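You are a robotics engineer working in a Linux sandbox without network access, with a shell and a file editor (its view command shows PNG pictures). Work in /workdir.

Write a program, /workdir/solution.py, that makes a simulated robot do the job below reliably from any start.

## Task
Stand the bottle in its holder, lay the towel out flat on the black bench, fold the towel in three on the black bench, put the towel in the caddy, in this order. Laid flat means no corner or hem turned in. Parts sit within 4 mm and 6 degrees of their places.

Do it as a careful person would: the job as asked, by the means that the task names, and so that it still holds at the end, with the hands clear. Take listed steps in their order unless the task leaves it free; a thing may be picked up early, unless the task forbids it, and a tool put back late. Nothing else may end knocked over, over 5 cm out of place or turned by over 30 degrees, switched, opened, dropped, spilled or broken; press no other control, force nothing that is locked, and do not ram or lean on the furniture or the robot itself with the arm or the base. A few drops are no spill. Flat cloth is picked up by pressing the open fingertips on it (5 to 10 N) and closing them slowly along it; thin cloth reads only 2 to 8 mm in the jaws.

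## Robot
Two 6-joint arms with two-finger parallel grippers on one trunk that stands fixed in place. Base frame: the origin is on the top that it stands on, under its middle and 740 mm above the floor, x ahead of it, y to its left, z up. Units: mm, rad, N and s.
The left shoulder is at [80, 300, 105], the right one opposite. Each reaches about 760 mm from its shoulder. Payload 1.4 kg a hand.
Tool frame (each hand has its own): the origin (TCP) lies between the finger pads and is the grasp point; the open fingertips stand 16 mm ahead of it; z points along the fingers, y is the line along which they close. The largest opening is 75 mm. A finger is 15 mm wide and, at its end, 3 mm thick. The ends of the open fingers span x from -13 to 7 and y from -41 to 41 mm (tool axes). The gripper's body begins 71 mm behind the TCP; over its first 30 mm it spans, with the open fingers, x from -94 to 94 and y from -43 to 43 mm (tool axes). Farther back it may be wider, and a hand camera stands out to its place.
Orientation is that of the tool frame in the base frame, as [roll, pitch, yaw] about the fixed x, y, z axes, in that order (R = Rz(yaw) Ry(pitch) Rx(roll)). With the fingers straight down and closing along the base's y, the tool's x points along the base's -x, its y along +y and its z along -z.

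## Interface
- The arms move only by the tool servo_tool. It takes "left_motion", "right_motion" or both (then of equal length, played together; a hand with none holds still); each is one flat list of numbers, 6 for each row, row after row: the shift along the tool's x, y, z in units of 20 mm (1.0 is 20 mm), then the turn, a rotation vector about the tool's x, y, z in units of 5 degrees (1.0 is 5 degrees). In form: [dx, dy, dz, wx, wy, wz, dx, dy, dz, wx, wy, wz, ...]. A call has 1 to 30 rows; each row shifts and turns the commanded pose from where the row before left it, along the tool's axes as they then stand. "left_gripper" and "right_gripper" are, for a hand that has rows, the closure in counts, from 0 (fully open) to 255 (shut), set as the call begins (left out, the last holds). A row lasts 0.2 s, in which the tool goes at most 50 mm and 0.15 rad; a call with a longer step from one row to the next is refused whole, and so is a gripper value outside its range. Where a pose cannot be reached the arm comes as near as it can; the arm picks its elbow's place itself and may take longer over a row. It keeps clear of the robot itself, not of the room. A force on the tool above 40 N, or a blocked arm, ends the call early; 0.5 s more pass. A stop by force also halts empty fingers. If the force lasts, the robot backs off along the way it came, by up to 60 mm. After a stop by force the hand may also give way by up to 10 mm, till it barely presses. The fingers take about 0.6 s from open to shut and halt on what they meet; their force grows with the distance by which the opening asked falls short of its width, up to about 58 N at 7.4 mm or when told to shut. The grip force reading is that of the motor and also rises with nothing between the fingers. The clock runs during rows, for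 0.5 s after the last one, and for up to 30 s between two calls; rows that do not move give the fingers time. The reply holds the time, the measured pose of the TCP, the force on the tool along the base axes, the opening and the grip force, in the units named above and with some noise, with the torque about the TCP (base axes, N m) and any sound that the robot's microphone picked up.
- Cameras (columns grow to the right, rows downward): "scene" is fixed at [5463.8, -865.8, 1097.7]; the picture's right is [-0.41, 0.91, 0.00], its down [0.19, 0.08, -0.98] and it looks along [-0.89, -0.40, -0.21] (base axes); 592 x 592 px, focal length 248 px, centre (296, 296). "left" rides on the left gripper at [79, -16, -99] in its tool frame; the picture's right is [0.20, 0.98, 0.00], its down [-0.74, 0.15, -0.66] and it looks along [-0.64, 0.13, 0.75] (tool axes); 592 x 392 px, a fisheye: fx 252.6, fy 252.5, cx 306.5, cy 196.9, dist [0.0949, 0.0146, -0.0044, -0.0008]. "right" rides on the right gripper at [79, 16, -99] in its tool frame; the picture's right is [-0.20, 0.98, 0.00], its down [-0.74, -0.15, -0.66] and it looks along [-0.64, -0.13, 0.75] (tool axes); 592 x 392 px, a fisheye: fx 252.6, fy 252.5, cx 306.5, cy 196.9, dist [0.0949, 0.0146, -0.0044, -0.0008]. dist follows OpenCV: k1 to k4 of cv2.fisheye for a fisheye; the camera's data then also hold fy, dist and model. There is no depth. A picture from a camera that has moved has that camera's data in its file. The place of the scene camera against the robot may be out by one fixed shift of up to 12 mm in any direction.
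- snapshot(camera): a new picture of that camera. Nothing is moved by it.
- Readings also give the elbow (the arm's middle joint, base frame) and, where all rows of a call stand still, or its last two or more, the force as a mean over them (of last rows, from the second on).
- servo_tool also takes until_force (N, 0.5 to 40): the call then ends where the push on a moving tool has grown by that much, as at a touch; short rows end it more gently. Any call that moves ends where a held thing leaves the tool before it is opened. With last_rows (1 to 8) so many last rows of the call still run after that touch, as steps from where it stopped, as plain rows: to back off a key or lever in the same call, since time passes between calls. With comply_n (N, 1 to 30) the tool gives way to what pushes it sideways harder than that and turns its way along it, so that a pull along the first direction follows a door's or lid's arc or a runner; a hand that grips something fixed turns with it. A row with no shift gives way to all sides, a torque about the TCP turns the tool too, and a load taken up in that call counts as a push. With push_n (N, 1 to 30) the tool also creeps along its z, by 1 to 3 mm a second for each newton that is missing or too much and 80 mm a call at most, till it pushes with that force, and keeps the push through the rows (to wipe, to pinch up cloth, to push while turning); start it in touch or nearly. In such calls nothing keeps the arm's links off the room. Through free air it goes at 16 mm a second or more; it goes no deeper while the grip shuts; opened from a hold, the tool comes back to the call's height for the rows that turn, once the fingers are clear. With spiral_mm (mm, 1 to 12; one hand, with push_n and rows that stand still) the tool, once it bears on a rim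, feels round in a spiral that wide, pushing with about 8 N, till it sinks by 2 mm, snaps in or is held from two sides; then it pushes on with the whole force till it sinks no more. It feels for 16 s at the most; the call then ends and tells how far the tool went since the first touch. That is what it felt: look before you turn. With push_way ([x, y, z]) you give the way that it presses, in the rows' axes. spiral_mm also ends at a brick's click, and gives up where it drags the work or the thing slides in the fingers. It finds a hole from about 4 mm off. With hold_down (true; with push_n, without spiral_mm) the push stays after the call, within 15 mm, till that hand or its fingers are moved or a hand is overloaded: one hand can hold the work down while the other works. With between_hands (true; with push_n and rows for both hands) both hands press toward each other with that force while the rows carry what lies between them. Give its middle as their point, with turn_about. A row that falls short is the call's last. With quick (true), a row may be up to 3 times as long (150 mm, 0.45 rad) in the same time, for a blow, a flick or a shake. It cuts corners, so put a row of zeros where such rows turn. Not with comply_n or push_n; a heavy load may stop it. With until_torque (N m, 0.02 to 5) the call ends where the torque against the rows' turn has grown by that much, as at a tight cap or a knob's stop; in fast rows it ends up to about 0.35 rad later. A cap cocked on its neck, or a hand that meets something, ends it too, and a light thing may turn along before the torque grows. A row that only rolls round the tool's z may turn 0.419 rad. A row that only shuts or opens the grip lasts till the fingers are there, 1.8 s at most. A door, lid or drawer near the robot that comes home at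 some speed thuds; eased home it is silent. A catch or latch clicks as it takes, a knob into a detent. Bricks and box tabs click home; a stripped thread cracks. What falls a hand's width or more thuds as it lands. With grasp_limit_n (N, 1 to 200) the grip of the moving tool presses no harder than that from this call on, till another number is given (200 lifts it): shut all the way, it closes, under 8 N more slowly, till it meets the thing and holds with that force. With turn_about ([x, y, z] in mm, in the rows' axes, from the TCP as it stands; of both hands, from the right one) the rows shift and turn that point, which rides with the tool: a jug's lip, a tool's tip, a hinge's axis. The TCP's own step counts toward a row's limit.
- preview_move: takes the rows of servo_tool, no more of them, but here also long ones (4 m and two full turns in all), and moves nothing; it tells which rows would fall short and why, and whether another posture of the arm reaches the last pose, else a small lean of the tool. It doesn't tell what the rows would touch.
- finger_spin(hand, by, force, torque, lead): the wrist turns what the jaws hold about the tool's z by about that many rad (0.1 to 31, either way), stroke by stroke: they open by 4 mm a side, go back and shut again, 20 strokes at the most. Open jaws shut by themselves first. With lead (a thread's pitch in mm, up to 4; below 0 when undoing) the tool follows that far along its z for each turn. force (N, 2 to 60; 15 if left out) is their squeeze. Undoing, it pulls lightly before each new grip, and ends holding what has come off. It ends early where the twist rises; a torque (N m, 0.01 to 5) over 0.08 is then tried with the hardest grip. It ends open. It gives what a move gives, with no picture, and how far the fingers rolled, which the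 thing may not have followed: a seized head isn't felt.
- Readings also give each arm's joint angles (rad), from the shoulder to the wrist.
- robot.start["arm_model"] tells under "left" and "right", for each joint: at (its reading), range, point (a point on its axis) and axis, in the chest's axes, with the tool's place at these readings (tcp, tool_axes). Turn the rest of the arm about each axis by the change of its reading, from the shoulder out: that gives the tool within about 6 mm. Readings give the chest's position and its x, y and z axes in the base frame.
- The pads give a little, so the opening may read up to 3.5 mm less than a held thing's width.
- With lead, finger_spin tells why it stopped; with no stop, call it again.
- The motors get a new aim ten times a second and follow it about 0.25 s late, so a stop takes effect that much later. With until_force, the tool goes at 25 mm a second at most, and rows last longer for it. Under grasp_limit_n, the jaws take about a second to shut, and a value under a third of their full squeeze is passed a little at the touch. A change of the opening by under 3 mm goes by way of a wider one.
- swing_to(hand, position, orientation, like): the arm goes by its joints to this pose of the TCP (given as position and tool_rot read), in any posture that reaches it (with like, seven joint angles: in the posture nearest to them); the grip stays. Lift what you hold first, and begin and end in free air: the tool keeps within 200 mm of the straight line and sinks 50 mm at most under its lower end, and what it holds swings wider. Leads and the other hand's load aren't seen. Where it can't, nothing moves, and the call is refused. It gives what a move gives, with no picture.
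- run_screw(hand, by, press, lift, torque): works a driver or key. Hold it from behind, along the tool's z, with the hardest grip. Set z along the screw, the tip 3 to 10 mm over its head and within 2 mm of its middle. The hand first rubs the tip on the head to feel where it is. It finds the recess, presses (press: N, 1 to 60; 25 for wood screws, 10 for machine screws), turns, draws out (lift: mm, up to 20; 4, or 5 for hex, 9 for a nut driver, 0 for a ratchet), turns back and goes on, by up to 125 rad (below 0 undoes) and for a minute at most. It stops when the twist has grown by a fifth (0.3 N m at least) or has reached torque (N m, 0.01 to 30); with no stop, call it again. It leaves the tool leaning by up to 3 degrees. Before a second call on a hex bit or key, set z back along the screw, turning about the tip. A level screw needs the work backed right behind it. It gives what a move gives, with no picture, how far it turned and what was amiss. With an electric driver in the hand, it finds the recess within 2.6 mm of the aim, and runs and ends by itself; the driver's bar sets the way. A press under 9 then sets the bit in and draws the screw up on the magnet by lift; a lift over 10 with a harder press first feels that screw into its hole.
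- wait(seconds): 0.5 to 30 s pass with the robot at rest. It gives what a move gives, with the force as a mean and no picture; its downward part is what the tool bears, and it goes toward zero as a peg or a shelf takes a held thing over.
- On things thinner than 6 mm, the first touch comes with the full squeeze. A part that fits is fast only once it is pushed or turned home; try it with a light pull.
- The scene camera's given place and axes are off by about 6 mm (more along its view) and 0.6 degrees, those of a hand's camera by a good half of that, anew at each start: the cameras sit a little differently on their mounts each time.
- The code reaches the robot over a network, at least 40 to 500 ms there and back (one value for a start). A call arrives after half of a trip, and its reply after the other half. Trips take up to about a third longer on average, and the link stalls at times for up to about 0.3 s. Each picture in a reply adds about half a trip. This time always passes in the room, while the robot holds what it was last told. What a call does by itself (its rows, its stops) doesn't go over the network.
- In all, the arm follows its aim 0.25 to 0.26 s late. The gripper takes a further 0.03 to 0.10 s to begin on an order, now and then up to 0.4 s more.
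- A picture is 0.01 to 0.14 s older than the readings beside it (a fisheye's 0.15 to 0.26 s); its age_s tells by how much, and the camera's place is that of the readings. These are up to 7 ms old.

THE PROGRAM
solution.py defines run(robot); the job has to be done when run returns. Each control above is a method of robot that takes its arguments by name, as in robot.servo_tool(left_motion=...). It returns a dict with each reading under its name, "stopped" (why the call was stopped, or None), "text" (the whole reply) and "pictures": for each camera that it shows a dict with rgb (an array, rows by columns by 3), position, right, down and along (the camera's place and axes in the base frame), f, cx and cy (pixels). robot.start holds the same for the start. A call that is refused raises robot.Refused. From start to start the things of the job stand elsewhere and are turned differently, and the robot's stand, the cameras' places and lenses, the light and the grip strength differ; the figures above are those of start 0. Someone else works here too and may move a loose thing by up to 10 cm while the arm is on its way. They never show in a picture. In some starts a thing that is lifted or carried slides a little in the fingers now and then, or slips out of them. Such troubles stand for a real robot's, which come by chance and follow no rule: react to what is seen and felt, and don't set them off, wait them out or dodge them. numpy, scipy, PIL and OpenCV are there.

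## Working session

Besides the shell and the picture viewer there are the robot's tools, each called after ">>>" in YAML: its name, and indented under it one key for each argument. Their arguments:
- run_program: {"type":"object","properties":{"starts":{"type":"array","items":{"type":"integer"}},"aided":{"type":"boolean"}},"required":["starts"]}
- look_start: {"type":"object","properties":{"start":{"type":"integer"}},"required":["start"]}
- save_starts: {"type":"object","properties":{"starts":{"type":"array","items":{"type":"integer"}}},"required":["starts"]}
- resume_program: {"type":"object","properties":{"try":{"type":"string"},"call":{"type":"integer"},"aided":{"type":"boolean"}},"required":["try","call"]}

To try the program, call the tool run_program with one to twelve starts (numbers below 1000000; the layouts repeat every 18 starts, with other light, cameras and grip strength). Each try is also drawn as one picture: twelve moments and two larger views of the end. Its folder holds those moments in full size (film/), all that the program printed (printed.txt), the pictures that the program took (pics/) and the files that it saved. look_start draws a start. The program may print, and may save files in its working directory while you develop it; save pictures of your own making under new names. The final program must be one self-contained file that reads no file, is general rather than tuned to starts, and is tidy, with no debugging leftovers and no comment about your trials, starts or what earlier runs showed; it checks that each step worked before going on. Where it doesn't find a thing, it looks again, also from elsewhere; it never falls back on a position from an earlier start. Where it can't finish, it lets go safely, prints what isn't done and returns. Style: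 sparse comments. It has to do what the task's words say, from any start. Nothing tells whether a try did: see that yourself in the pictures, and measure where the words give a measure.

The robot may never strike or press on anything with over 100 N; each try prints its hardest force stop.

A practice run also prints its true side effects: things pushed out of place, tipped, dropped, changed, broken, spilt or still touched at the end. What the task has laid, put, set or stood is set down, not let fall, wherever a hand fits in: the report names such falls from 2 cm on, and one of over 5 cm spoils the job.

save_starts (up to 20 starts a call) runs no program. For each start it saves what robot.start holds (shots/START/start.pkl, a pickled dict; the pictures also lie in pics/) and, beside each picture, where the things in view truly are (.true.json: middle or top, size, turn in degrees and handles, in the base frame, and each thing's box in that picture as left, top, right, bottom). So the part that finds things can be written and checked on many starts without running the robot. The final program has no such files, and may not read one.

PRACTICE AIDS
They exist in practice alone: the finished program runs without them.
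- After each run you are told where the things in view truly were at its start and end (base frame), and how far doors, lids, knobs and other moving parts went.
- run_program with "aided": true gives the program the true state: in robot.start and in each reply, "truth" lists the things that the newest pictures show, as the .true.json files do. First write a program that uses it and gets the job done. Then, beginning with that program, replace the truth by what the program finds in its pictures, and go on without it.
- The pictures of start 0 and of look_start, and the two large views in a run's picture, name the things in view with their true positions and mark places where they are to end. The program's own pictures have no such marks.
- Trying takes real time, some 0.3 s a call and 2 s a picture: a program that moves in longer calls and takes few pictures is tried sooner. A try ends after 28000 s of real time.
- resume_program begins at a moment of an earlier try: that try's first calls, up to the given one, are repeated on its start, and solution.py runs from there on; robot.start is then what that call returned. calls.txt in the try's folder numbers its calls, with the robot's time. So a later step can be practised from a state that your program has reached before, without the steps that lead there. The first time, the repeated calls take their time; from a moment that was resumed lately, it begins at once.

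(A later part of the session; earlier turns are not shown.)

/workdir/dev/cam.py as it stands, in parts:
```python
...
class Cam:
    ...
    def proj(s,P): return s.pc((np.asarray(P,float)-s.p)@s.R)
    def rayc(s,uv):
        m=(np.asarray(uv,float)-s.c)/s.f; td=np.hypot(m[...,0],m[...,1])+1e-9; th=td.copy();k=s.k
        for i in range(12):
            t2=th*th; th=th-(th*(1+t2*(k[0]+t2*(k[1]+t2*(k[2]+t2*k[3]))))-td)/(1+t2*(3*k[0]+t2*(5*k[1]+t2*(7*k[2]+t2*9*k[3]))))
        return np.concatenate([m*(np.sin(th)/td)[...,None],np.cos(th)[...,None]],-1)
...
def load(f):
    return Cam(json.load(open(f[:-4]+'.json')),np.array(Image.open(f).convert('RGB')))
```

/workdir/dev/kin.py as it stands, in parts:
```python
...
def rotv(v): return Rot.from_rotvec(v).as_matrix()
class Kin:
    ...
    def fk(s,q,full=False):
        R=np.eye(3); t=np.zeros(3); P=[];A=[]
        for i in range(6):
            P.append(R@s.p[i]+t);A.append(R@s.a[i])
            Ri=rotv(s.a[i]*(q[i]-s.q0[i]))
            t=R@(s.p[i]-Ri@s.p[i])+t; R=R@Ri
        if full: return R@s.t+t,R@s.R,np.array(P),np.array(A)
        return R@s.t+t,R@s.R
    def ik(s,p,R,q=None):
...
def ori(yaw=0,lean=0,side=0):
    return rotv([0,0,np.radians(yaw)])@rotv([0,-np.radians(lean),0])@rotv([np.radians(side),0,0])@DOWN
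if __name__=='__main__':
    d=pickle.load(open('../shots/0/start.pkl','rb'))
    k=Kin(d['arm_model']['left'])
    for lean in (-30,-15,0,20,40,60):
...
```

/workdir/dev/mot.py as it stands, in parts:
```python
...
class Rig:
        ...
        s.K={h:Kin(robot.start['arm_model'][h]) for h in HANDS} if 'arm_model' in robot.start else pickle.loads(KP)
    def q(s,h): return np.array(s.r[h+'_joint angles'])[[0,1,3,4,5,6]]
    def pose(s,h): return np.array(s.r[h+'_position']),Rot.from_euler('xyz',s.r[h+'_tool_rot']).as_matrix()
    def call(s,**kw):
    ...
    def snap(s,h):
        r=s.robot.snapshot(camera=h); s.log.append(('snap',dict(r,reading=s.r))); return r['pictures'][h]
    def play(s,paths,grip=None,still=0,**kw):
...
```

View /workdir/pics/m.png

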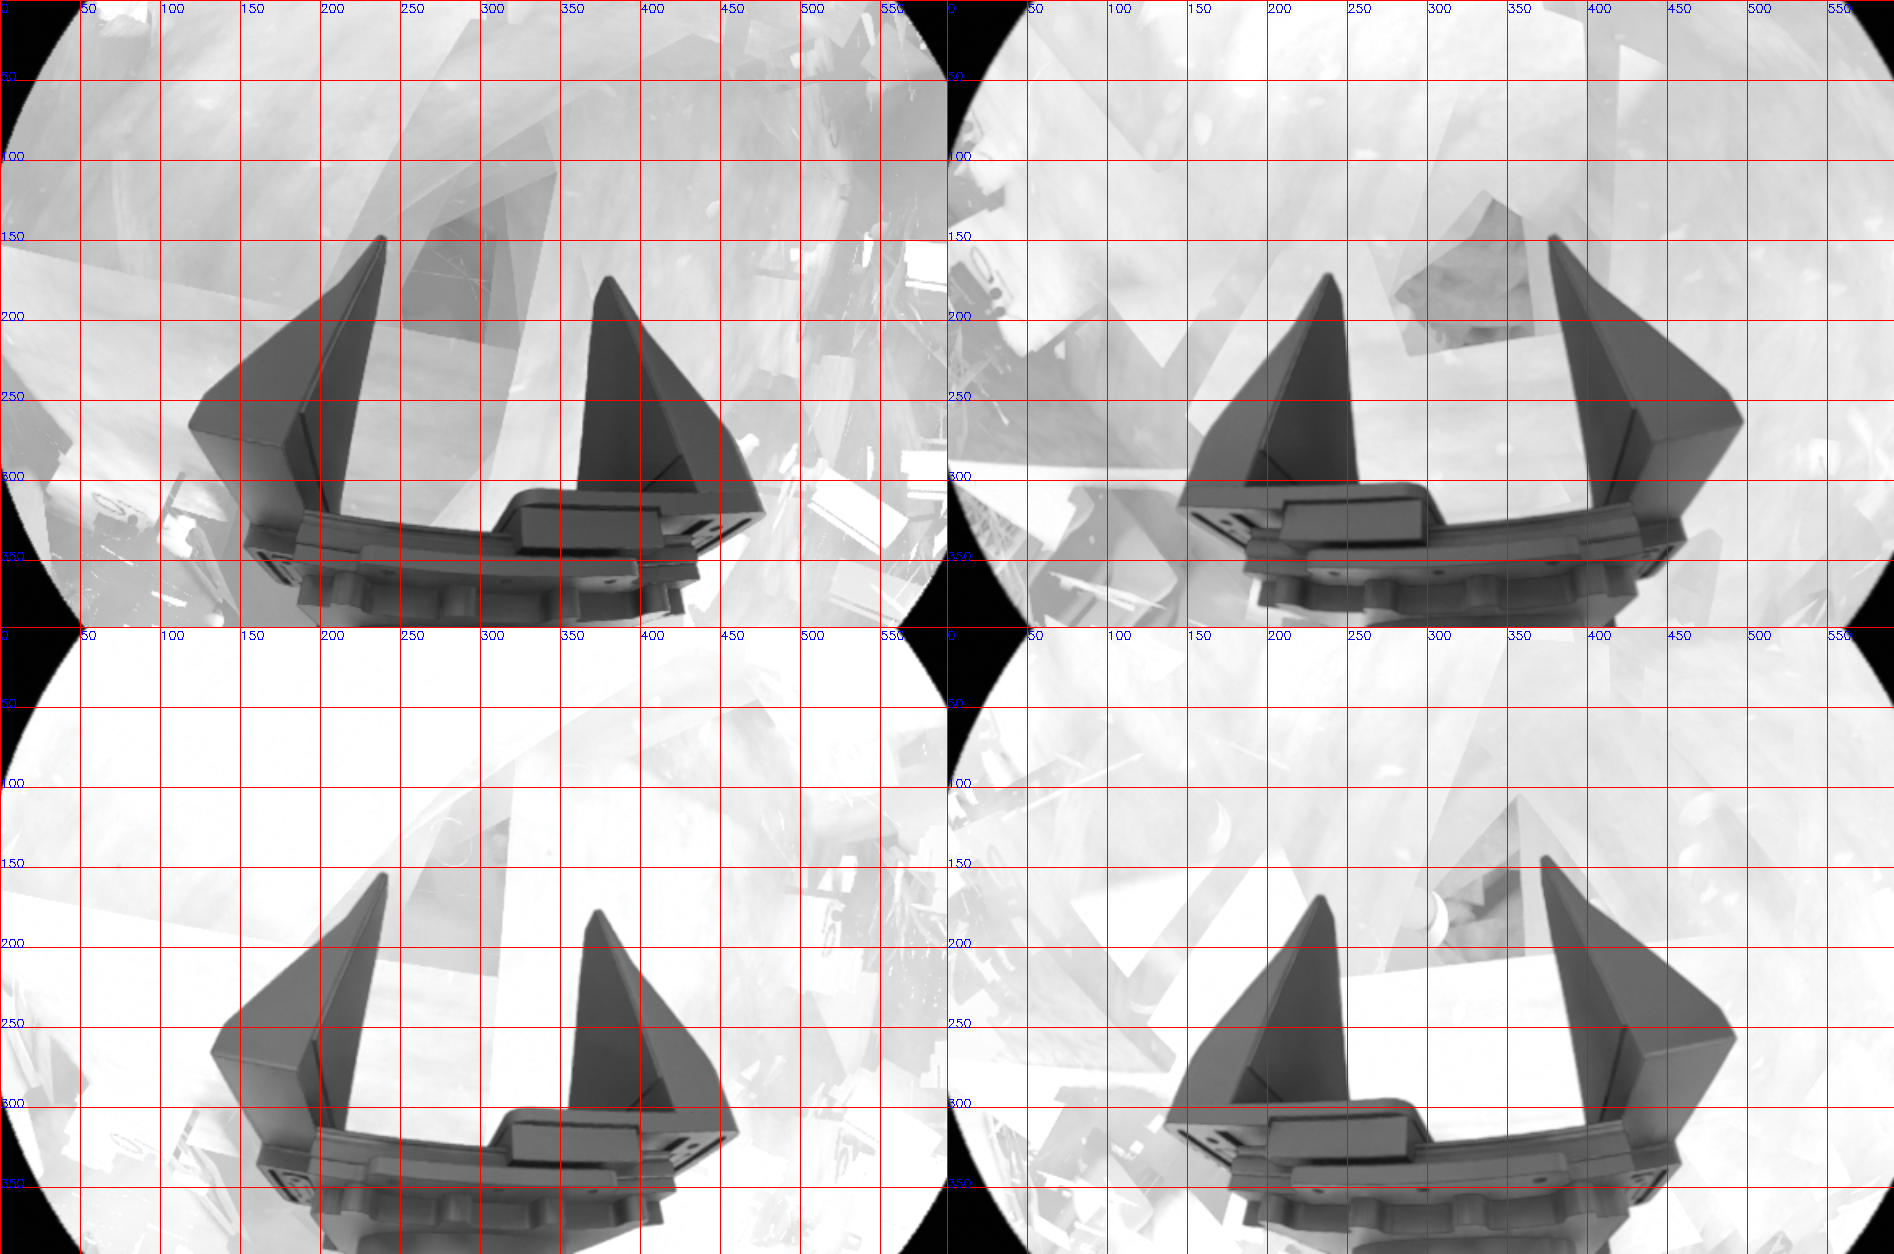

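```bash
cd /workdir/dev; cat > ba.py <<'EOF'
from cam import *
from kin import *
import sys,time
from scipy.sparse import lil_matrix
GP=np.array([(236,132),(252,140),(228,308),(295,312),(312,290),(345,288),(356,175),(376,158),(392,168),(470,262),(492,322),(448,392),(175,392),(140,345),(104,268),(120,238)])
def gripmask(h):
    m=np.zeros((392,592),np.uint8); P=GP.copy()
    if h=='right': P[:,0]=613-P[:,0]
    cv2.fillPoly(m,[P],1); return m>0
YY,XX=np.mgrid[:392,:592]
LENS=np.hypot(XX-306.5,YY-196.9)<305
X0,X1,Y0,Y1,RES=-100,620,-800,800,2.
GX,GY=np.meshgrid(np.arange(X0,X1,RES),np.arange(Y0,Y1,RES),indexing='ij'); G=np.stack([GX,GY,0*GX],-1)
def prep(c):
    a=c.rgb.astype(np.float32); l=np.log(a.mean(2)+4); b=cv2.GaussianBlur(a,(0,0),1.2)+4
    sat=np.log(b.max(2)/b.min(2)); ls=cv2.GaussianBlur(l,(0,0),1.2)
    gr=np.hypot(cv2.Sobel(ls,-1,1,0),cv2.Sobel(ls,-1,0,1))/8
    ok=LENS&~gripmask(c.h)&(sat<0.33)&(b.mean(2)<150)&(gr<0.022)
    ok=cv2.erode(ok.astype(np.uint8),np.ones((5,5)))
    c.l=l;c.ok=ok.astype(np.float32)
def tex(c):
    uv=c.proj(G).astype(np.float32); D=G-c.p; d=np.linalg.norm(D,axis=-1)
    l=cv2.remap(c.l,uv[...,0],uv[...,1],cv2.INTER_LINEAR); m=(cv2.remap(c.ok,uv[...,0],uv[...,1],cv2.INTER_LINEAR)>0.99)&(d*d/c.p[2]<1000)
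    m=m.astype(np.float32); B=lambda a,s:cv2.GaussianBlur(a,(0,0),s)
    hp=B(l*m,1.)/(B(m,1.)+1e-4)-B(l*m,5)/(B(m,5)+1e-4)
    hp=np.clip(hp,-0.04,0.04)*m
    hp/=np.sqrt(B(hp*hp,8)/(B(m,8)+1e-3))+0.002
    return hp,m
def match(ci,cj,S,w=20,thr=0.45):
    (a,ma),(b,mb)=ci.t,cj.t; both=cv2.blur(ma*mb,(2*w,2*w)); out=[]
    for x in range(w+S,a.shape[0]-w-S,w+4):
        for y in range(w+S,a.shape[1]-w-S,w+4):
            if both[x,y]<0.65: continue
            T=a[x-w:x+w,y-w:y+w]; r=cv2.matchTemplate(b[x-w-S:x+w+S,y-w-S:y+w+S],T,cv2.TM_CCORR_NORMED)
            _,v,_,(j,i)=cv2.minMaxLoc(r)
            if v<thr or not(0<i<2*S and 0<j<2*S): continue
            di=(r[i+1,j]-r[i-1,j])/(2*(2*v-r[i+1,j]-r[i-1,j])); dj=(r[i,j+1]-r[i,j-1])/(2*(2*v-r[i,j+1]-r[i,j-1]))
            P=G[x,y]-[RES/2,RES/2,0]; out.append((ci.proj(P),cj.proj(P+[(i+di-S)*RES,(j+dj-S)*RES,0]),v))
    return out
def getcams(run):
    L=pickle.load(open(f'../runs/{run}/log.pkl','rb')); K={h:Kin(L[0][1]['arm_model'][h]) for h in('left','right')}
    cams=[]; last={h:[np.array(L[0][1][h+'_joint angles'])[[0,1,3,4,5,6]]] for h in K}
    for t,r in L:
        if t=='snap':
            for h,p in r['pictures'].items():
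                if h=='scene': continue
                c=Cam(p); c.h=h; c.p0,c.R0=c.p.copy(),c.R.copy(); c.rd=r['reading']; c.q=np.array(c.rd[h+'_joint angles'])[[0,1,3,4,5,6]]
                c.tp=np.array(c.rd[h+'_position']); c.tR=Rot.from_euler('xyz',c.rd[h+'_tool_rot']).as_matrix()
                c.qprev=last[h][-1]; last[h].append(c.q)
                prep(c); cams.append(c)
    return cams,K,L
def setpose(c,x): c.p=c.p0+x[:3]; c.R=rotv(x[3:]/300)@c.R0
if __name__=='__main__':
    run=sys.argv[1]; cams,K,L=getcams(run); n=len(cams); x=np.zeros((n,6))
    for S in (25,12,5,3):
        for c in cams: c.t=tex(c)
        M={}
        for i in range(n):
            for j in range(i):
                m=match(cams[i],cams[j],S,thr=0.55 if S>5 else 0.5)
                if len(m)>=3: M[i,j]=(np.array([a[0] for a in m]),np.array([a[1] for a in m]))
        for k,(a,b) in M.items(): M[k]=(cams[k[0]].rayc(a),cams[k[1]].rayc(b))
        def pair(ci,cj,a,b):
            d=a@ci.R.T; P=ci.p-d*(ci.p[2]/d[:,2:]); e=(P-cj.p)@cj.R; e/=np.linalg.norm(e,axis=1)[:,None]
            return ((e-b)*252).ravel()
        for it in range(12):
            H=np.diag(np.tile(1/np.array([8,8,8,15,15,15.])**2,n)); g=H@x.ravel(); E=[]
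            for (i,j),(a,b) in M.items():
                r=pair(cams[i],cams[j],a,b); J=[]
                for k in(i,j):
                    for e in np.eye(6)*0.01:
                        setpose(cams[k],x[k]+e); J.append((pair(cams[i],cams[j],a,b)-r)/0.01)
                    setpose(cams[k],x[k])
                J=np.array(J).T; e=np.linalg.norm(r.reshape(-1,3),axis=1); E+=list(e); sc=max(0.7,S*0.3*0.7**it)
                w=np.repeat(1/(1+(e/sc)**2),3)/sc**2; ix=np.r_[6*i:6*i+6,6*j:6*j+6]
                H[np.ix_(ix,ix)]+=J.T@(J*w[:,None]); g[ix]+=J.T@(w*r)
            x-=np.linalg.solve(H,g).reshape(n,6)
            for c,xx in zip(cams,x): setpose(c,xx)
        E=np.array(E);print(S,len(M),len(E),np.percentile(E,[25,50,75,90]).round(2))
    cnt=np.zeros(n)
    for (i,j),(a,b) in M.items(): cnt[i]+=len(a);cnt[j]+=len(a)
    for c,xx,k in zip(cams,x,cnt): c.cnt=k; c.t=None
    pickle.dump((cams,K,M),open(f'ba_{run}.pkl','wb'))
    for h in K:
        for c,xx in zip(cams,x):
            if c.h==h: print(h,int(c.cnt),c.p0.round(),xx[:3].round(1),np.degrees(xx[3:]/300).round(2))
EOF
time python3 ba.py 005_start0
```

```text
25 541 6704 [0.19 0.33 0.53 0.83]
12 562 7114 [0.17 0.29 0.48 0.73]
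5 569 7744 [0.18 0.3  0.51 0.8 ]
3 562 7527 [0.17 0.3  0.49 0.77]
left 66 [203. 397. 333.] [-6.6  5.1 -8.1] [-1.28 -4.58  0.04]
left 161 [158. 378. 269.] [-3.   4.1 -7.8] [-3.12 -3.    0.01]
left 222 [277. 405. 287.] [-2.1 -3.1 -6.4] [-1.35 -3.09  0.18]
left 277 [168. 526. 298.] [ 3.1  0.6 -7. ] [-0.49 -3.48  0.06]
left 350 [243. 417. 336.] [-0.6 -2.8 -4.9] [-1.74 -2.84  0.28]
left 94 [352. 347. 334.] [-2.5  5.2 -6.4] [-2.24 -2.92 -0.08]
left 149 [333. 507. 325.] [-3.1 -1.5 -5.8] [-0.49 -3.79  0.25]
left 408 [248. 226. 305.] [3.9 3.5 0.3] [-0.71 -1.85  0.25]
left 182 [268. 327. 287.] [-2.1  7.2  6.3] [-0.17 -3.23 -0.2 ]
left 510 [338. 251. 381.] [1.7 6.5 2.1] [-0.94 -1.79  0.4 ]
left 304 [469. 318. 340.] [ 2.7  3.6 -1.9] [-0.94 -1.27 -0.05]
left 301 [190. 277. 299.] [-0.3  5.4 -0.1] [-0.34 -2.18 -0.33]
left 291 [239. 444. 420.] [-1.9 -1.2 -5. ] [-1.29 -3.46 -0.07]
left 424 [418. 383. 435.] [-0.3  6.3  4.2] [-0.83 -2.3  -0.06]
left 361 [217. 351. 334.] [-3.3 -1.7 -6.7] [-2.68 -1.89  0.12]
left 401 [296. 233. 405.] [ 0.2  4.5 -2.1] [-0.83 -1.3  -0.15]
left 209 [295. 365. 302.] [2.9 8.3 1.9] [-0.03 -2.69  0.47]
left 439 [403. 248. 294.] [ 1.8  5.2 -0.2] [-0.59 -1.67  0.72]
left 434 [227. 318. 319.] [-4.2  0.9 -3.8] [-3.12 -1.58 -0.1 ]
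left 481 [238. 314. 392.] [-4.8  6.9  0.6] [-0.33 -2.54 -0.17]
left 146 [294. 519. 304.] [-2.8 -0.2 -5. ] [-0.57 -3.59  0.46]
left 144 [166. 491. 373.] [-2.4  2.5 -6.6] [-0.57 -4.06 -0.83]
right 216 [ 267. -428.  312.] [-4.3  0.6 -0.5] [ 0.51  0.73 -1.54]
right 401 [ 225. -358.  322.] [-5.1 -2.3 -0.6] [ 0.13  0.82 -1.62]
right 241 [ 359. -154.  288.] [ 3.1 -1.5 -2.5] [-1.    0.38 -1.32]
right 177 [ 220. -405.  323.] [-5.4 -3.1 -5.3] [ 0.71  0.84 -1.18]
right 440 [ 238. -269.  343.] [ 2.7 -2.5  1.1] [ 0.44  1.94 -1.57]
right 517 [ 219. -191.  310.] [ 4.9 -1.2  1.5] [-1.15  1.85 -1.77]
right 466 [ 200. -224.  285.] [ 2.8 -2.9 -1.6] [ 0.34  1.97 -1.48]
right 169 [ 252. -292.  293.] [ 2.1 -4.  -5.5] [ 0.73  2.02 -0.92]
right 386 [ 244. -114.  291.] [ 2.9 -5.5 -4.6] [-1.19  1.63 -1.74]
right 499 [ 244. -226.  280.] [ 5.4 -1.8 -0.3] [-0.51  2.19 -1.22]
right 420 [ 188. -246.  267.] [ 4.1 -1.1  1.7] [-0.59  1.46 -1.26]
right 517 [ 274. -255.  326.] [ 2.  -3.6 -6. ] [ 0.22  2.18 -0.95]
right 269 [ 278. -254.  253.] [ 4.1 -3.2 -4.9] [-0.43  1.86 -0.72]
right 554 [ 277. -208.  296.] [ 2.9 -4.3 -4.5] [ 0.07  2.17 -1.57]
right 476 [ 305. -129.  362.] [ 4.6 -5.3 -4.2] [-0.91  2.08 -1.97]
right 351 [ 248. -352.  370.] [-5.5 -4.  -4.7] [-0.03  1.39 -1.5 ]
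right 149 [ 310. -246.  407.] [-2.  -1.5 -3.1] [-0.74  0.61 -1.16]
right 578 [ 189. -238.  346.] [ 0.4 -2.7 -2.7] [ 0.66  1.43 -1.33]
right 477 [ 261. -229.  307.] [ 4.1 -4.4 -5.3] [-0.22  2.16 -1.19]
right 424 [ 309. -318.  302.] [-5.6 -3.9 -0.9] [-0.29  1.19 -1.91]
right 534 [ 199. -236.  294.] [ 2.2 -3.2 -2.5] [ 0.65  1.79 -1.31]
right 439 [ 329. -134.  325.] [ 3.5 -3.9 -3. ] [-1.13  1.83 -1.97]
real	0m29.284s
user	0m28.650s
sys	0m0.980s
```

```bash
cd /workdir/dev; python3 ba.py 005_start4 | head -4; cat > ana.py <<'EOF'
from ba import *
import matplotlib; matplotlib.use('Agg'); import matplotlib.pyplot as plt
def grav(K,q):
    t,R,P,A=K.fk(q,True)
    ms=[(1.3,(P[1]+P[2])/2,2),(1.0,(P[2]+P[3])/2,3),(0.4,(P[3]+P[4])/2,4),(0.4,P[5],5),(0.7,P[5]+R@[10,0,40],6)]
    return np.array([sum(m*np.cross(p-P[j],[0,0,-9.81])@A[j]/1000 for m,p,k in ms if k>j) for j in range(6)])
if __name__=='__main__':
  fig,ax=plt.subplots(4,6,figsize=(20,12)); row=0
  for run in sys.argv[1:]:
    cams,K,M=pickle.load(open(f'ba_{run}.pkl','rb'))
    for h in K:
        cs=[c for c in cams if c.h==h and c.cnt>100]; D=[];T=[];S=[]
        print('mount',np.mean([c.tR.T@(c.p0-c.tp) for c in cs],0).round(1),np.mean([c.tR.T@c.R0 for c in cs],0).T.round(4),'fk err',np.std([K[h].fk(c.q)[0]-c.tp for c in cs],0).round(1),np.mean([K[h].fk(c.q)[0]-c.tp for c in cs],0).round(1))
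        for c in cs:
            t,R,P,A=K[h].fk(c.q,True); J=np.vstack([np.cross(A,c.p0-P).T,A.T])
            D.append(np.degrees(np.linalg.solve(J,np.r_[c.p-c.p0,Rot.from_matrix(c.R@c.R0.T).as_rotvec()]))); T.append(grav(K[h],c.q) ); S.append(np.sign(c.q-c.qprev)); T[-1][0]=c.q[0]
        D,T,S=map(np.array,(D,T,S))
        for j in range(6): ax[row,j].scatter(T[:,j],D[:,j],c=S[:,j],cmap='bwr'); ax[row,j].set_title(f'{run} {h} j{j}')
        row+=1
  plt.tight_layout();plt.savefig('../pics/m.png',dpi=80)
EOF
python3 ana.py 005_start0 005_start4
```

```text
25 497 6616 [0.19 0.33 0.54 0.84]
12 529 7744 [0.16 0.27 0.44 0.69]
5 538 7881 [0.16 0.27 0.45 0.69]
3 534 7636 [0.16 0.27 0.45 0.68]Traceback (most recent call last):
  File "/workdir/dev/ana.py", line 2, in <module>
    import matplotlib; matplotlib.use('Agg'); import matplotlib.pyplot as plt
    ^^^^^^^^^^^^^^^^^
ModuleNotFoundError: No module named 'matplotlib'
```

View /workdir/pics/m.png

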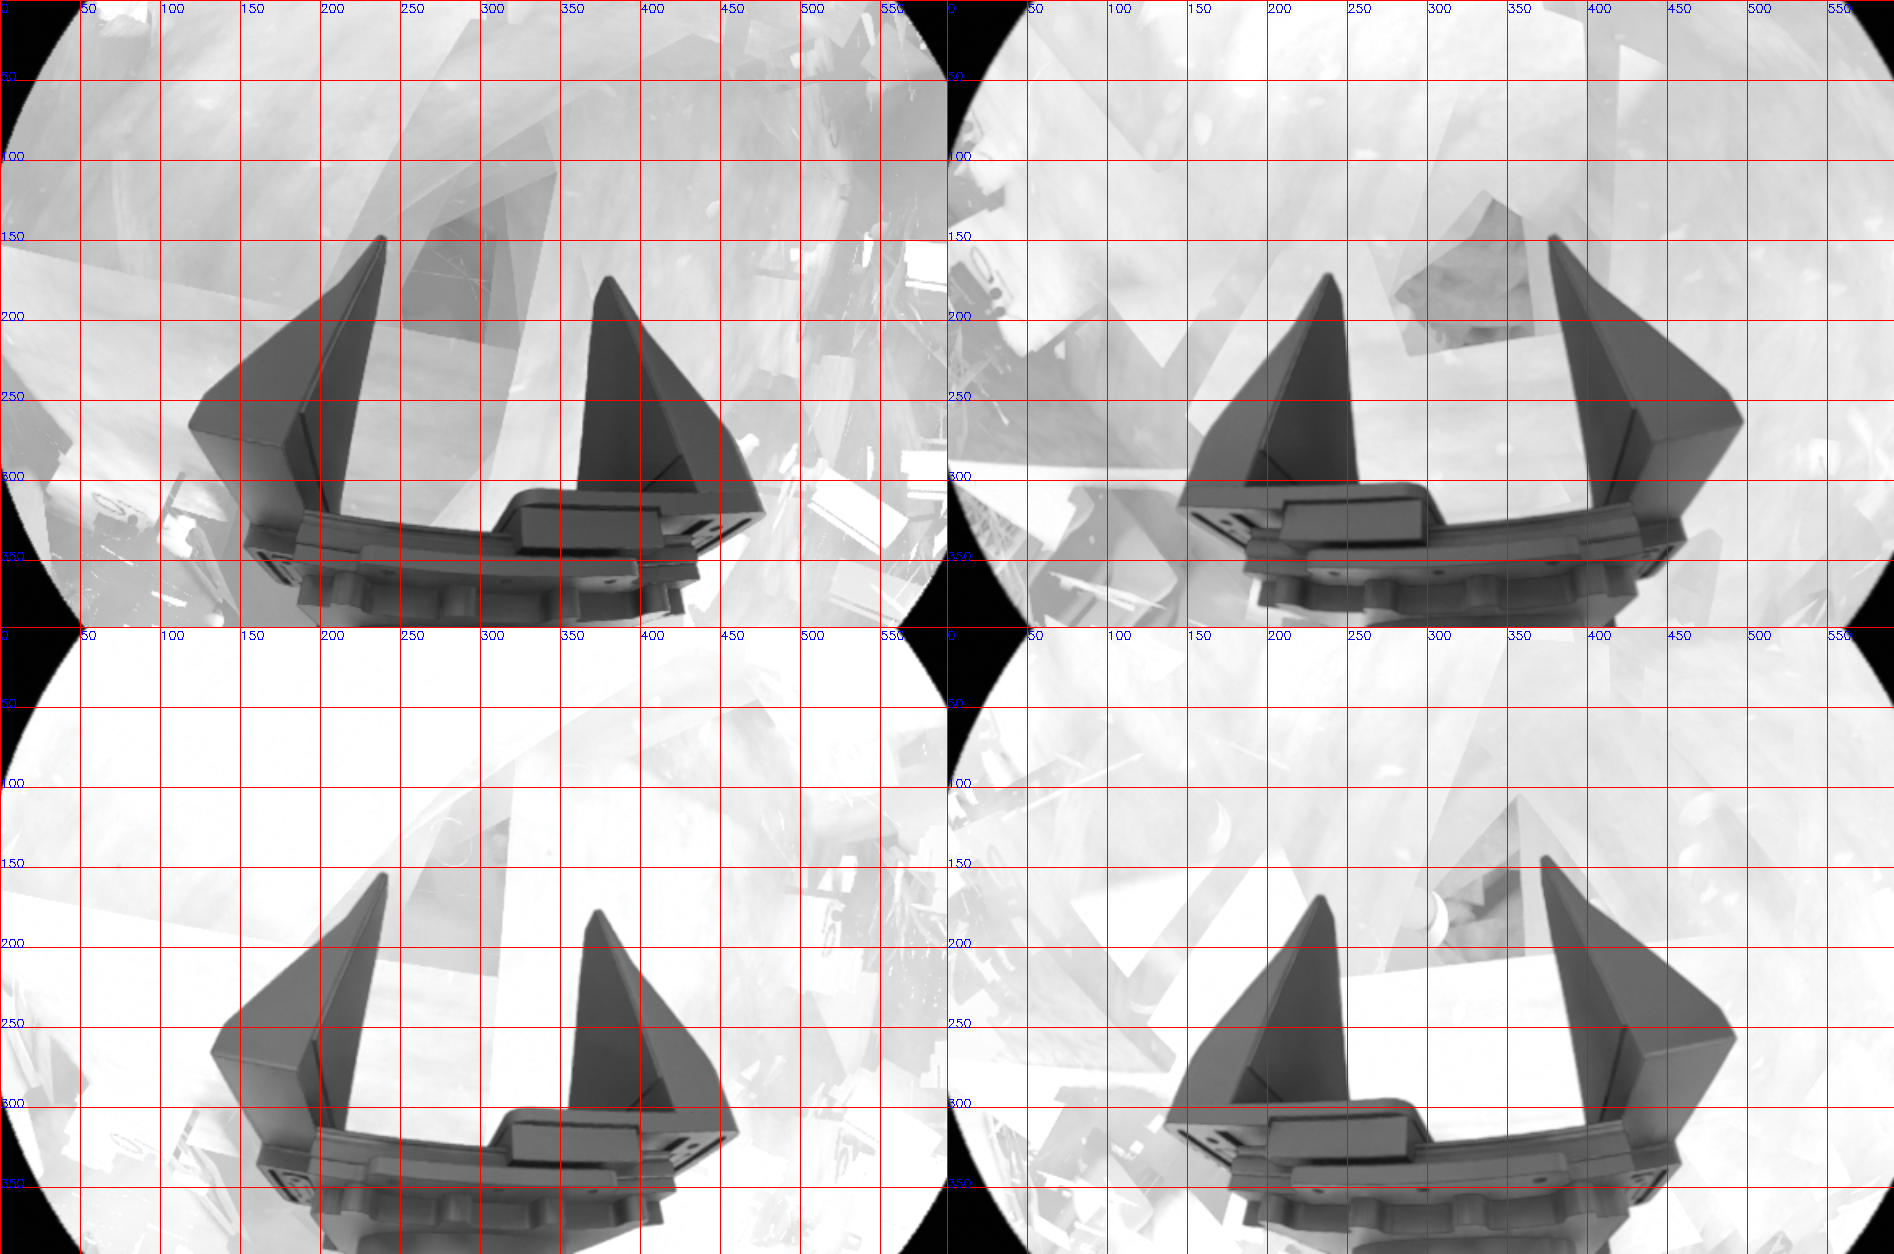

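```bash
cd /workdir/dev; cat > ana.py <<'EOF'
from ba import *
np.set_printoptions(precision=2,suppress=True,linewidth=170)
def grav(K,q):
    t,R,P,A=K.fk(q,True)
    ms=[(1.3,(P[1]+P[2])/2,2),(1.0,(P[2]+P[3])/2,3),(0.4,(P[3]+P[4])/2,4),(0.4,P[5],5),(0.7,P[5]+R@[10,0,40],6)]
    return np.array([sum(m*np.cross(p-P[j],[0,0,-9.81])@A[j]/1000 for m,p,k in ms if k>j) for j in range(6)])
def skew(v): return np.array([[0,-v[2],v[1]],[v[2],0,-v[0]],[-v[1],v[0],0]])
D2R=np.pi/180
if __name__=='__main__':
  for run in sys.argv[1:]:
    cams,K,M=pickle.load(open(f'ba_{run}.pkl','rb'))
    cs=[c for c in cams if c.cnt>140]
    for h in K:
        cc=[c for c in cs if c.h==h]
        print('mount',np.mean([c.tR.T@(c.p0-c.tp) for c in cc],0).round(1),np.std([c.tR.T@(c.p0-c.tp) for c in cc],0).round(1),'fk err',np.std([K[h].fk(c.q)[0]-c.tp for c in cc],0).round(1),np.mean([K[h].fk(c.q)[0]-c.tp for c in cc],0).round(1))
    for terms in (['off'],['off','mount'],['off','mount','tau'],['off','mount','tau','dir'],['off','mount','tau','sg'],['off','mount','tau','sin'],['off','mount','tau','sg','dir','sin']):
        A_=[];y=[];names=None
        for c in cs:
            t,R,P,A=K[c.h].fk(c.q,True); J=np.vstack([np.cross(A,c.p0-P).T*D2R,A.T]); tau=grav(K[c.h],c.q)
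            B={'off':J,'tau':J*tau,'dir':J*np.sign(c.q-c.qprev),'sg':J*np.tanh(tau/0.05),'sin':np.hstack([J*np.sin(c.q),J*np.cos(c.q)]),'mount':np.block([[c.tR,np.zeros((3,3))],[np.zeros((3,3)),c.tR]])}
            row=np.hstack([B[k] for k in terms]); Z=0*row
            ga=np.zeros((6,4)); ga[0,0]=ga[1,1]=1; ga[:3,2]=np.cross([0,0,D2R],c.p0); ga[5,2]=1; ga[:3,3]=(c.p0-[250,0,0])/100
            A_.append(np.hstack([row,Z,ga] if c.h=='left' else [Z,row,ga])); y.append(np.r_[c.p-c.p0,np.degrees(Rot.from_matrix(c.R@c.R0.T).as_rotvec())])
        w=np.tile([1,1,1,6,6,6.],len(cs)); A_=np.vstack(A_); y=np.concatenate(y)
        x=np.linalg.solve((A_*w[:,None]).T@(A_*w[:,None])+0.1*np.eye(A_.shape[1]),(A_*w[:,None]).T@(y*w))
        print(run,terms,(y-A_@x).reshape(-1,6).std(0),'gauge',x[-4:])
        if len(terms) in(3,4):
            for a in x[:-4].reshape(2,-1): print('    ',*a.reshape(-1,6))
EOF
python3 ana.py 005_start0 005_start4
```

```text
mount [  79.2  -16.3 -100.1] [0.4 0.4 0.2] fk err [0.2 0.2 0.3] [-0.  -0.   0.1]
mount [ 79.4  16.3 -99.3] [0.7 0.5 0.5] fk err [0.2 0.2 0.3] [-0.  -0.  -0.1]
005_start0 ['off'] [1.79 1.9  1.3  0.39 0.29 0.23] gauge [-3.14  0.91  0.49  0.17]
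005_start0 ['off', 'mount'] [1.2  1.08 0.99 0.3  0.24 0.17] gauge [-1.64  1.91  0.37  0.21]
005_start0 ['off', 'mount', 'tau'] [1.02 0.91 0.89 0.29 0.18 0.17] gauge [-0.34  1.42  0.53  0.34]
     [ 1.11 -0.35 -1.74 -2.47 -1.16  1.8 ] [-4.35 -0.13  1.54 -0.08  0.19  0.27] [ 0.    0.08  0.35  0.13  0.16 -2.13]
     [-1.39 -0.72 -0.55  0.7   0.36  0.88] [-1.91  0.59 -1.1   0.19 -0.56  0.02] [ 0.    0.11  0.3   0.25 -0.4   1.38]
005_start0 ['off', 'mount', 'tau', 'dir'] [1.04 0.88 0.84 0.29 0.17 0.12] gauge [-0.67  1.38  0.49  0.33]
     [ 1.01 -0.29 -2.31 -2.53 -1.18  1.77] [-4.24 -0.17  1.28 -0.1   0.18  0.26] [ 0.    0.08  0.47  0.06  0.17 -3.35] [-0.11 -0.03 -0.06  0.03 -0.02  0.01]
     [-1.35 -0.6  -0.95  0.72  0.32  0.85] [-1.9   0.59 -0.91  0.19 -0.53  0.02] [ 0.    0.1   0.36  0.23 -0.2   0.66] [-0.06  0.04  0.05  0.01  0.11 -0.01]
005_start0 ['off', 'mount', 'tau', 'sg'] [1.   0.94 0.9  0.28 0.18 0.16] gauge [-0.35  1.54  0.52  0.32]
     [ 1.11 -0.41 -1.12 -2.66 -1.16  1.82] [-4.47 -0.05  1.73 -0.07  0.13  0.29] [0.   0.11 0.44 0.01 0.24 0.26] [ 0.   -0.09 -1.12  0.3  -0.1  -0.19]
     [-1.43 -0.7  -0.18  0.71  0.4   0.86] [-1.82  0.53 -1.29  0.22 -0.39  0.  ] [ 0.    0.1   0.26  0.32 -1.03  0.  ] [ 0.    0.02 -0.18  0.02  0.45  0.06]
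005_start0 ['off', 'mount', 'tau', 'sin'] [0.91 0.88 0.79 0.28 0.16 0.16] gauge [-0.32  1.53  0.48  0.4 ]
     [ 0.72  0.52 -3.82 -2.63 -0.92  1.79] [-4.34 -0.15  1.09 -0.04  0.22  0.28] [ 0.    0.08  0.73  0.05  1.21 -2.27] [-0.1   0.07  0.46  0.27 -0.33  0.06] [ 0.38 -1.06  0.31 -0.51 -0.67 -0.21]
     [-1.01  1.08 -1.85  1.01  0.56  0.85] [-1.83  0.57 -1.19  0.21 -0.47  0.02] [ 0.   -0.18  0.51  0.41  2.17  4.19] [-0.13  2.47  0.3  -0.44 -0.25  0.19] [-0.36 -0.33 -0.11 -0.2  -1.71  0.18]
005_start0 ['off', 'mount', 'tau', 'sg', 'dir', 'sin'] [0.87 0.85 0.77 0.27 0.16 0.11] gauge [-0.29  1.57  0.44  0.45]
mount [  79.3  -16.2 -100.1] [0.5 0.5 0.3] fk err [0.2 0.2 0.2] [-0. -0. -0.]
mount [ 79.4  16.2 -99.3] [0.8 0.5 0.5] fk err [0.2 0.2 0.2] [ 0.  0. -0.]
005_start4 ['off'] [2.89 2.58 1.95 0.29 0.24 0.22] gauge [-0.25 -1.58 -0.27  0.17]
005_start4 ['off', 'mount'] [0.94 0.81 0.62 0.23 0.18 0.17] gauge [ 0.59 -1.36  0.05 -0.27]
005_start4 ['off', 'mount', 'tau'] [0.76 0.7  0.56 0.2  0.13 0.16] gauge [ 1.62 -1.51  0.12 -0.12]
     [-0.33 -0.53 -0.77 -0.68 -1.35 -1.31] [ 3.49 -0.51 -2.37 -0.22 -0.04  0.33] [0.   0.08 0.08 0.09 0.64 0.42]
     [ 0.6  -0.77 -1.   -1.6   1.83  0.1 ] [-4.8   0.11 -2.23 -0.03  0.14 -1.01] [0.   0.07 0.34 0.11 0.03 0.99]
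005_start4 ['off', 'mount', 'tau', 'dir'] [0.71 0.73 0.58 0.19 0.12 0.11] gauge [ 1.18 -1.67  0.11 -0.18]
     [-0.43 -0.43 -0.81 -0.63 -1.38 -1.3 ] [ 3.69 -0.44 -2.42 -0.24 -0.04  0.41] [ 0.    0.08  0.08 -0.04  0.67 -0.92] [-0.09  0.01  0.07  0.04 -0.02 -0.03]
     [ 0.63 -0.71 -0.93 -1.59  1.82  0.15] [-4.82  0.1  -2.11 -0.05  0.12 -1.05] [0.   0.08 0.3  0.08 0.07 0.34] [-0.12 -0.    0.02 -0.    0.07  0.09]
005_start4 ['off', 'mount', 'tau', 'sg'] [0.72 0.72 0.57 0.19 0.13 0.15] gauge [ 1.6  -1.44  0.11 -0.14]
     [-0.35 -0.54 -0.41 -0.79 -1.35 -1.31] [ 3.45 -0.49 -2.29 -0.22 -0.07  0.33] [0.   0.09 0.09 0.   0.67 0.26] [ 0.   -0.03 -0.41  0.18 -0.04  0.01]
     [ 0.55 -0.76 -0.14 -1.64  1.88  0.08] [-4.74  0.08 -2.31 -0.02  0.3  -1.05] [ 0.    0.06  0.18 -0.02 -0.66  0.52] [ 0.    0.03 -0.14  0.2   0.46  0.02]
005_start4 ['off', 'mount', 'tau', 'sin'] [0.71 0.69 0.52 0.18 0.11 0.13] gauge [ 0.91 -1.5   0.12 -0.22]
     [-0.48  0.09 -2.76 -0.48 -1.02 -1.32] [ 3.68 -0.45 -2.15 -0.24 -0.07  0.37] [ 0.   -0.    0.4   0.24  2.73  1.2 ] [-0.08  0.8  -0.01  0.29 -0.44  0.06] [ 0.09  0.02 -0.4  -1.53 -1.51  0.09]
     [ 1.08 -0.61 -1.05  0.91  2.06  0.06] [-4.74  0.15 -2.3  -0.02  0.15 -1.06] [0.   0.12 0.33 0.08 1.61 1.54] [-0.33 -0.39 -0.05 -2.33 -0.3   0.15] [-0.57 -0.33 -0.02 -1.12 -1.15  0.01]
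005_start4 ['off', 'mount', 'tau', 'sg', 'dir', 'sin'] [0.63 0.68 0.51 0.14 0.11 0.1 ] gauge [ 0.72 -1.41  0.09 -0.21]
```

```bash
cd /workdir/dev; cat > design.py <<'EOF'
from ana import *
cams,K,M=pickle.load(open('ba_005_start0.pkl','rb'))
c0={h:[c for c in cams if c.h==h][0] for h in K}
MT={h:(c.tR.T@(c.p0-c.tp),c.tR.T@c.R0) for h,c in c0.items()}
vis={h:LENS&~gripmask(h) for h in K}
X,Y=np.meshgrid(np.arange(-60,420,45.),np.arange(-330,331,45.)); PT=np.c_[X.ravel(),Y.ravel(),0*X.ravel()]
PT=PT[~((PT[:,0]>170)&(abs(PT[:,1])<100))&(np.hypot(PT[:,0],PT[:,1])>90)&(np.hypot(PT[:,0]-60,abs(PT[:,1])-300)>90)]
def view(h,q):
    t,R,P,A=K[h].fk(q,True); c=c0[h]; c.p=t+R@MT[h][0]; c.R=R@MT[h][1]
    uv=c.proj(PT); D=PT-c.p; d=np.linalg.norm(D,axis=1)
    ok=(uv[:,0]>8)&(uv[:,0]<584)&(uv[:,1]>8)&(uv[:,1]<384)&(d*d/c.p[2]<900); ok[ok]=vis[h][uv[ok,1].astype(int),uv[ok,0].astype(int)]
    J=np.vstack([np.cross(A,c.p-P).T*D2R,A.T*D2R]); Jm=np.block([[R,np.zeros((3,3))],[np.zeros((3,3)),R*D2R]])
    G=np.zeros((len(PT),2,6))
    for k in range(3):
        e=np.eye(3)[k]; dd=np.tile(e,(len(PT),1)); G[:,:,k]=(dd-D*dd[:,2:]/D[:,2:])[:,:2]
        dd=np.cross(e,D); G[:,:,3+k]=(dd-D*dd[:,2:]/D[:,2:])[:,:2]
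    return ok,G,J,Jm,(t,R,c.p.copy(),c.R[:,2].copy(),P,A)
def tcpJ(h,p,R):
    q,e=K[h].ik(np.array(p,float),R); t,R,P,A=K[h].fk(q,True); return np.cross(A,t-P).T*D2R
WK=[tcpJ('left',p,R) for p,R in [([120,150,16],ori(-60)),([380,150,16],ori(0)),([250,-150,90],ori(-70,40)),([350,680,100],ori(55,40)),([350,680,100],ori(55,40)),([250,0,16],ori(-90))]]
def score(Q,verbose=False):
    V=[(h,view(h,q)) for h in K for q in Q]; n=len(V); N=24+6*n
    H=np.diag(1/np.r_[np.tile([1.5]*6+[3,3,3,.4,.4,.4],2),[0.13]*(6*n)]**2)
    A=np.zeros((n,len(PT),2,N)); W=np.zeros((n,len(PT)))
    for i,(h,(ok,G,J,Jm,_)) in enumerate(V):
        o=0 if h=='left' else 12
        A[i,:,:,o:o+6]=G@J; A[i,:,:,o+6:o+12]=G@Jm; A[i,:,:,24+6*i:30+6*i]=G@J; W[i]=ok/0.8**2
    mean=(A*W[...,None,None]).sum(0)/(W.sum(0)+1e-9)[:,None,None]
    B=((A-mean)*np.sqrt(W)[...,None,None]).reshape(-1,N); C=np.linalg.inv(H+B.T@B)[:6,:6]
    e=[np.sqrt(np.diag(J@C@J.T)) for J in WK]
    if verbose: print(np.array(e),np.sqrt(np.diag(C)),(W>0).sum(1))
    return np.sqrt(np.mean(np.square(e)))
def safe(q):
    ok,_,_,_,(t,R,c,a,P,A)=view('left',q)
    return t[2]>175 and c[2]>230 and t[1]>135 and c[1]>125 and t[0]>190 and c[0]>160 and t[0]<470 and t[1]<560 and P[3:,0].min()>130 and ok.sum()>22
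if __name__=='__main__':
  rng=np.random.default_rng(0); lo,hi=K['left'].lim[:,0]+0.1,K['left'].lim[:,1]-0.1
  def rnd():
    while True:
        q=rng.uniform(lo,hi); q[0]=rng.uniform(-1,1); q[3]=rng.uniform(0.3,1.43)
        if safe(q): return q
  fixed=[np.array([0.2,-0.2,1.27,1.43,1.05,1.62]),np.array([-0.45,-0.15,1.15,1.43,1.97,-1.95])]
  for n in (2,3,4):
    Q=[rnd() for i in range(n)]; s=score(fixed+Q)
    for it in range(1500):
        Q2=[q.copy() for q in Q]; i=rng.integers(n)
        Q2[i]=rnd() if rng.random()<0.2 else np.clip(Q2[i]+rng.normal(size=6)*0.15*rng.random(),lo,hi)
        if not safe(Q2[i]): continue
        s2=score(fixed+Q2)
        if s2<s: Q,s=Q2,s2
    print(n,s); score(fixed+Q,True)
    for q in fixed+Q: v=view('left',q)[4]; print(list(q.round(2).tolist()),v[0].round(),v[2].round(),v[3])
EOF
time python3 design.py
```

```text
2 0.9163511626333106
[[0.57 0.82 0.69]
 [0.73 0.91 0.84]
 [1.14 0.84 1.09]
 [1.1  0.85 1.08]
 [1.1  0.85 1.08]
 [0.83 0.85 0.86]] [0.15 0.17 0.23 0.17 0.11 0.39] [62 15 44 47 67 16 44 46]
[0.2, -0.2, 1.27, 1.43, 1.05, 1.62] [303. 127. 378.] [242. 121. 491.] [ 0.47  0.08 -0.88]
[-0.45, -0.15, 1.15, 1.43, 1.97, -1.95] [290. 525. 400.] [211. 526. 502.] [ 0.61 -0.04 -0.79]
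[0.57, -0.1, 1.68, 1.44, 1.25, -1.9] [293. 135. 185.] [352. 226. 255.] [-0.48 -0.71 -0.52]
[-0.55, -0.79, 2.66, 1.05, 0.23, 1.3] [224. 199. 205.] [160. 253. 303.] [ 0.49 -0.39 -0.78]
3 0.7569508936107204
[[0.49 0.66 0.58]
 [0.61 0.72 0.75]
 [0.91 0.64 0.96]
 [0.84 0.71 0.94]
 [0.84 0.71 0.94]
 [0.7  0.65 0.76]] [0.11 0.14 0.18 0.15 0.09 0.38] [62 15 49 52 24 67 16 46 50 24]
[0.2, -0.2, 1.27, 1.43, 1.05, 1.62] [303. 127. 378.] [242. 121. 491.] [ 0.47  0.08 -0.88]
[-0.45, -0.15, 1.15, 1.43, 1.97, -1.95] [290. 525. 400.] [211. 526. 502.] [ 0.61 -0.04 -0.79]
[0.99, -0.42, 1.99, 1.25, 1.61, -1.48] [227. 136. 180.] [258. 223. 270.] [-0.27 -0.69 -0.67]
[-0.63, -0.77, 2.56, 1.33, 0.28, 1.17] [220. 205. 218.] [162. 255. 322.] [ 0.44 -0.36 -0.82]
[-0.03, -0.33, 2.56, -0.62, 0.22, 1.64] [298. 136. 252.] [199. 213. 278.] [ 0.79 -0.57 -0.21]
4 0.6880315680465503
[[0.45 0.59 0.52]
 [0.53 0.69 0.66]
 [0.83 0.6  0.86]
 [0.8  0.62 0.85]
 [0.8  0.62 0.85]
 [0.63 0.61 0.68]] [0.11 0.12 0.16 0.13 0.09 0.38] [62 15 32 47 54 31 67 16 31 47 54 31]
[0.2, -0.2, 1.27, 1.43, 1.05, 1.62] [303. 127. 378.] [242. 121. 491.] [ 0.47  0.08 -0.88]
[-0.45, -0.15, 1.15, 1.43, 1.97, -1.95] [290. 525. 400.] [211. 526. 502.] [ 0.61 -0.04 -0.79]
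[0.26, -0.67, 2.26, 0.65, 0.77, -1.96] [312. 138. 245.] [344. 261. 263.] [-0.28 -0.95 -0.13]
[0.98, -0.15, 1.76, 1.43, 1.65, -0.41] [203. 140. 175.] [161. 220. 267.] [ 0.33 -0.64 -0.69]
[-0.78, -0.72, 2.53, 1.44, 0.38, 0.95] [221. 224. 203.] [161. 255. 313.] [ 0.46 -0.21 -0.86]
[-0.01, 0.44, 1.51, 1.2, 0.17, 0.5] [406. 137. 227.] [344. 226. 296.] [ 0.51 -0.67 -0.55]
real	1m22.095s
user	1m54.195s
sys	0m2.511s
```

```bash
cd /workdir/dev; cat > ana2.py <<'EOF'
from ana import *
rows=[];ys=[];meta=[]
runs=sys.argv[1:]; NR=len(runs); N=NR*28+6
for ri,run in enumerate(runs):
    cams,K,M=pickle.load(open(f'ba_{run}.pkl','rb'))
    for c in cams:
        if c.cnt<140: continue
        t,R,P,A=K[c.h].fk(c.q,True); J=np.vstack([np.cross(A,c.p0-P).T*D2R,A.T]); tau=grav(K[c.h],c.q)
        r=np.zeros((6,N)); o=ri*28+(0 if c.h=='left' else 12)
        r[:,o:o+6]=J; r[:,o+6:o+12]=np.block([[c.tR,np.zeros((3,3))],[np.zeros((3,3)),c.tR]])
        ga=np.zeros((6,4)); ga[0,0]=ga[1,1]=1; ga[:3,2]=np.cross([0,0,D2R],c.p0); ga[5,2]=1; ga[:3,3]=(c.p0-[250,0,0])/100
        r[:,ri*28+24:ri*28+28]=ga; r[:,-6:]=J*tau
        rows.append(r); ys.append(np.r_[c.p-c.p0,np.degrees(Rot.from_matrix(c.R@c.R0.T).as_rotvec())]); meta.append((c,J))
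w=np.tile([1,1,1,6,6,6.],len(rows)); A=np.vstack(rows)*w[:,None]; y=np.concatenate(ys)*w
C=np.linalg.inv(A.T@A+0.1*np.eye(N)); x=C@A.T@y
print('flex',x[-6:].round(3),np.sqrt(np.diag(C))[-6:])
res=((y-A@x)/w).reshape(-1,6); print(res.std(0),'joint noise',np.std([np.linalg.solve(J,r) for (c,J),r in zip(meta,res)],0))
tips={('005_start0','left'):[(238.5,147),(380.5,172.5)],('005_start0','right'):[(238,170.5),(379,146.5)],('005_start4','left'):[(239.5,153),(374,176)],('005_start4','right'):[(233,167),(374,142.5)]}
for ri,run in enumerate(runs):
  cams,K,M=pickle.load(open(f'ba_{run}.pkl','rb'))
  for k,h in enumerate(K):
    m=x[ri*28+12*k+6:ri*28+12*k+12]; cc=[c for c in cams if c.h==h]; c=cc[0]
    p=np.mean([c.tR.T@(c.p0-c.tp) for c in cc],0)+m[:3]; R=rotv(m[3:]*D2R)@np.mean([c.tR.T@c.R0 for c in cc],0)
    print(run,h,x[ri*28+12*k:ri*28+12*k+12],[ (p+d*(16-p[2])/d[2]).round(1) for d in c.rayc(tips[run,h])@R.T])
EOF
python3 ana2.py 005_start0 005_start4
```

```text
flex [ 0.    0.08  0.32  0.15 -0.03  0.29] [3.16 0.01 0.07 0.08 0.1  0.77]
[0.92 0.84 0.77 0.26 0.17 0.17] joint noise [0.33 0.31 0.26 0.62 0.32 0.74]
005_start0 left [ 1.05 -0.33 -1.59 -2.42 -1.16  1.81 -4.45 -0.11  1.72 -0.08  0.12  0.28] [array([  4.5, -38.3,  16. ]), array([ 3.8, 40.8, 16. ])]
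005_start0 right [-1.4  -0.54 -0.76  0.77  0.29  0.86 -1.86  0.51 -1.03  0.21 -0.43 -0.05] [array([  4.4, -38.7,  16. ]), array([ 4.3, 41.1, 16. ])]
005_start4 left [-0.31 -0.54 -1.98 -0.73 -1.32 -1.31  3.2  -0.5  -1.87 -0.24 -0.29  0.31] [array([  5. , -38.5,  16. ]), array([ 4.6, 40. , 16. ])]
005_start4 right [ 0.61 -0.86 -0.84 -1.65  1.84  0.13 -4.77  0.1  -2.33 -0.04  0.12 -1.02] [array([  4.3, -39.5,  16. ]), array([ 5.3, 39.9, 16. ])]
```

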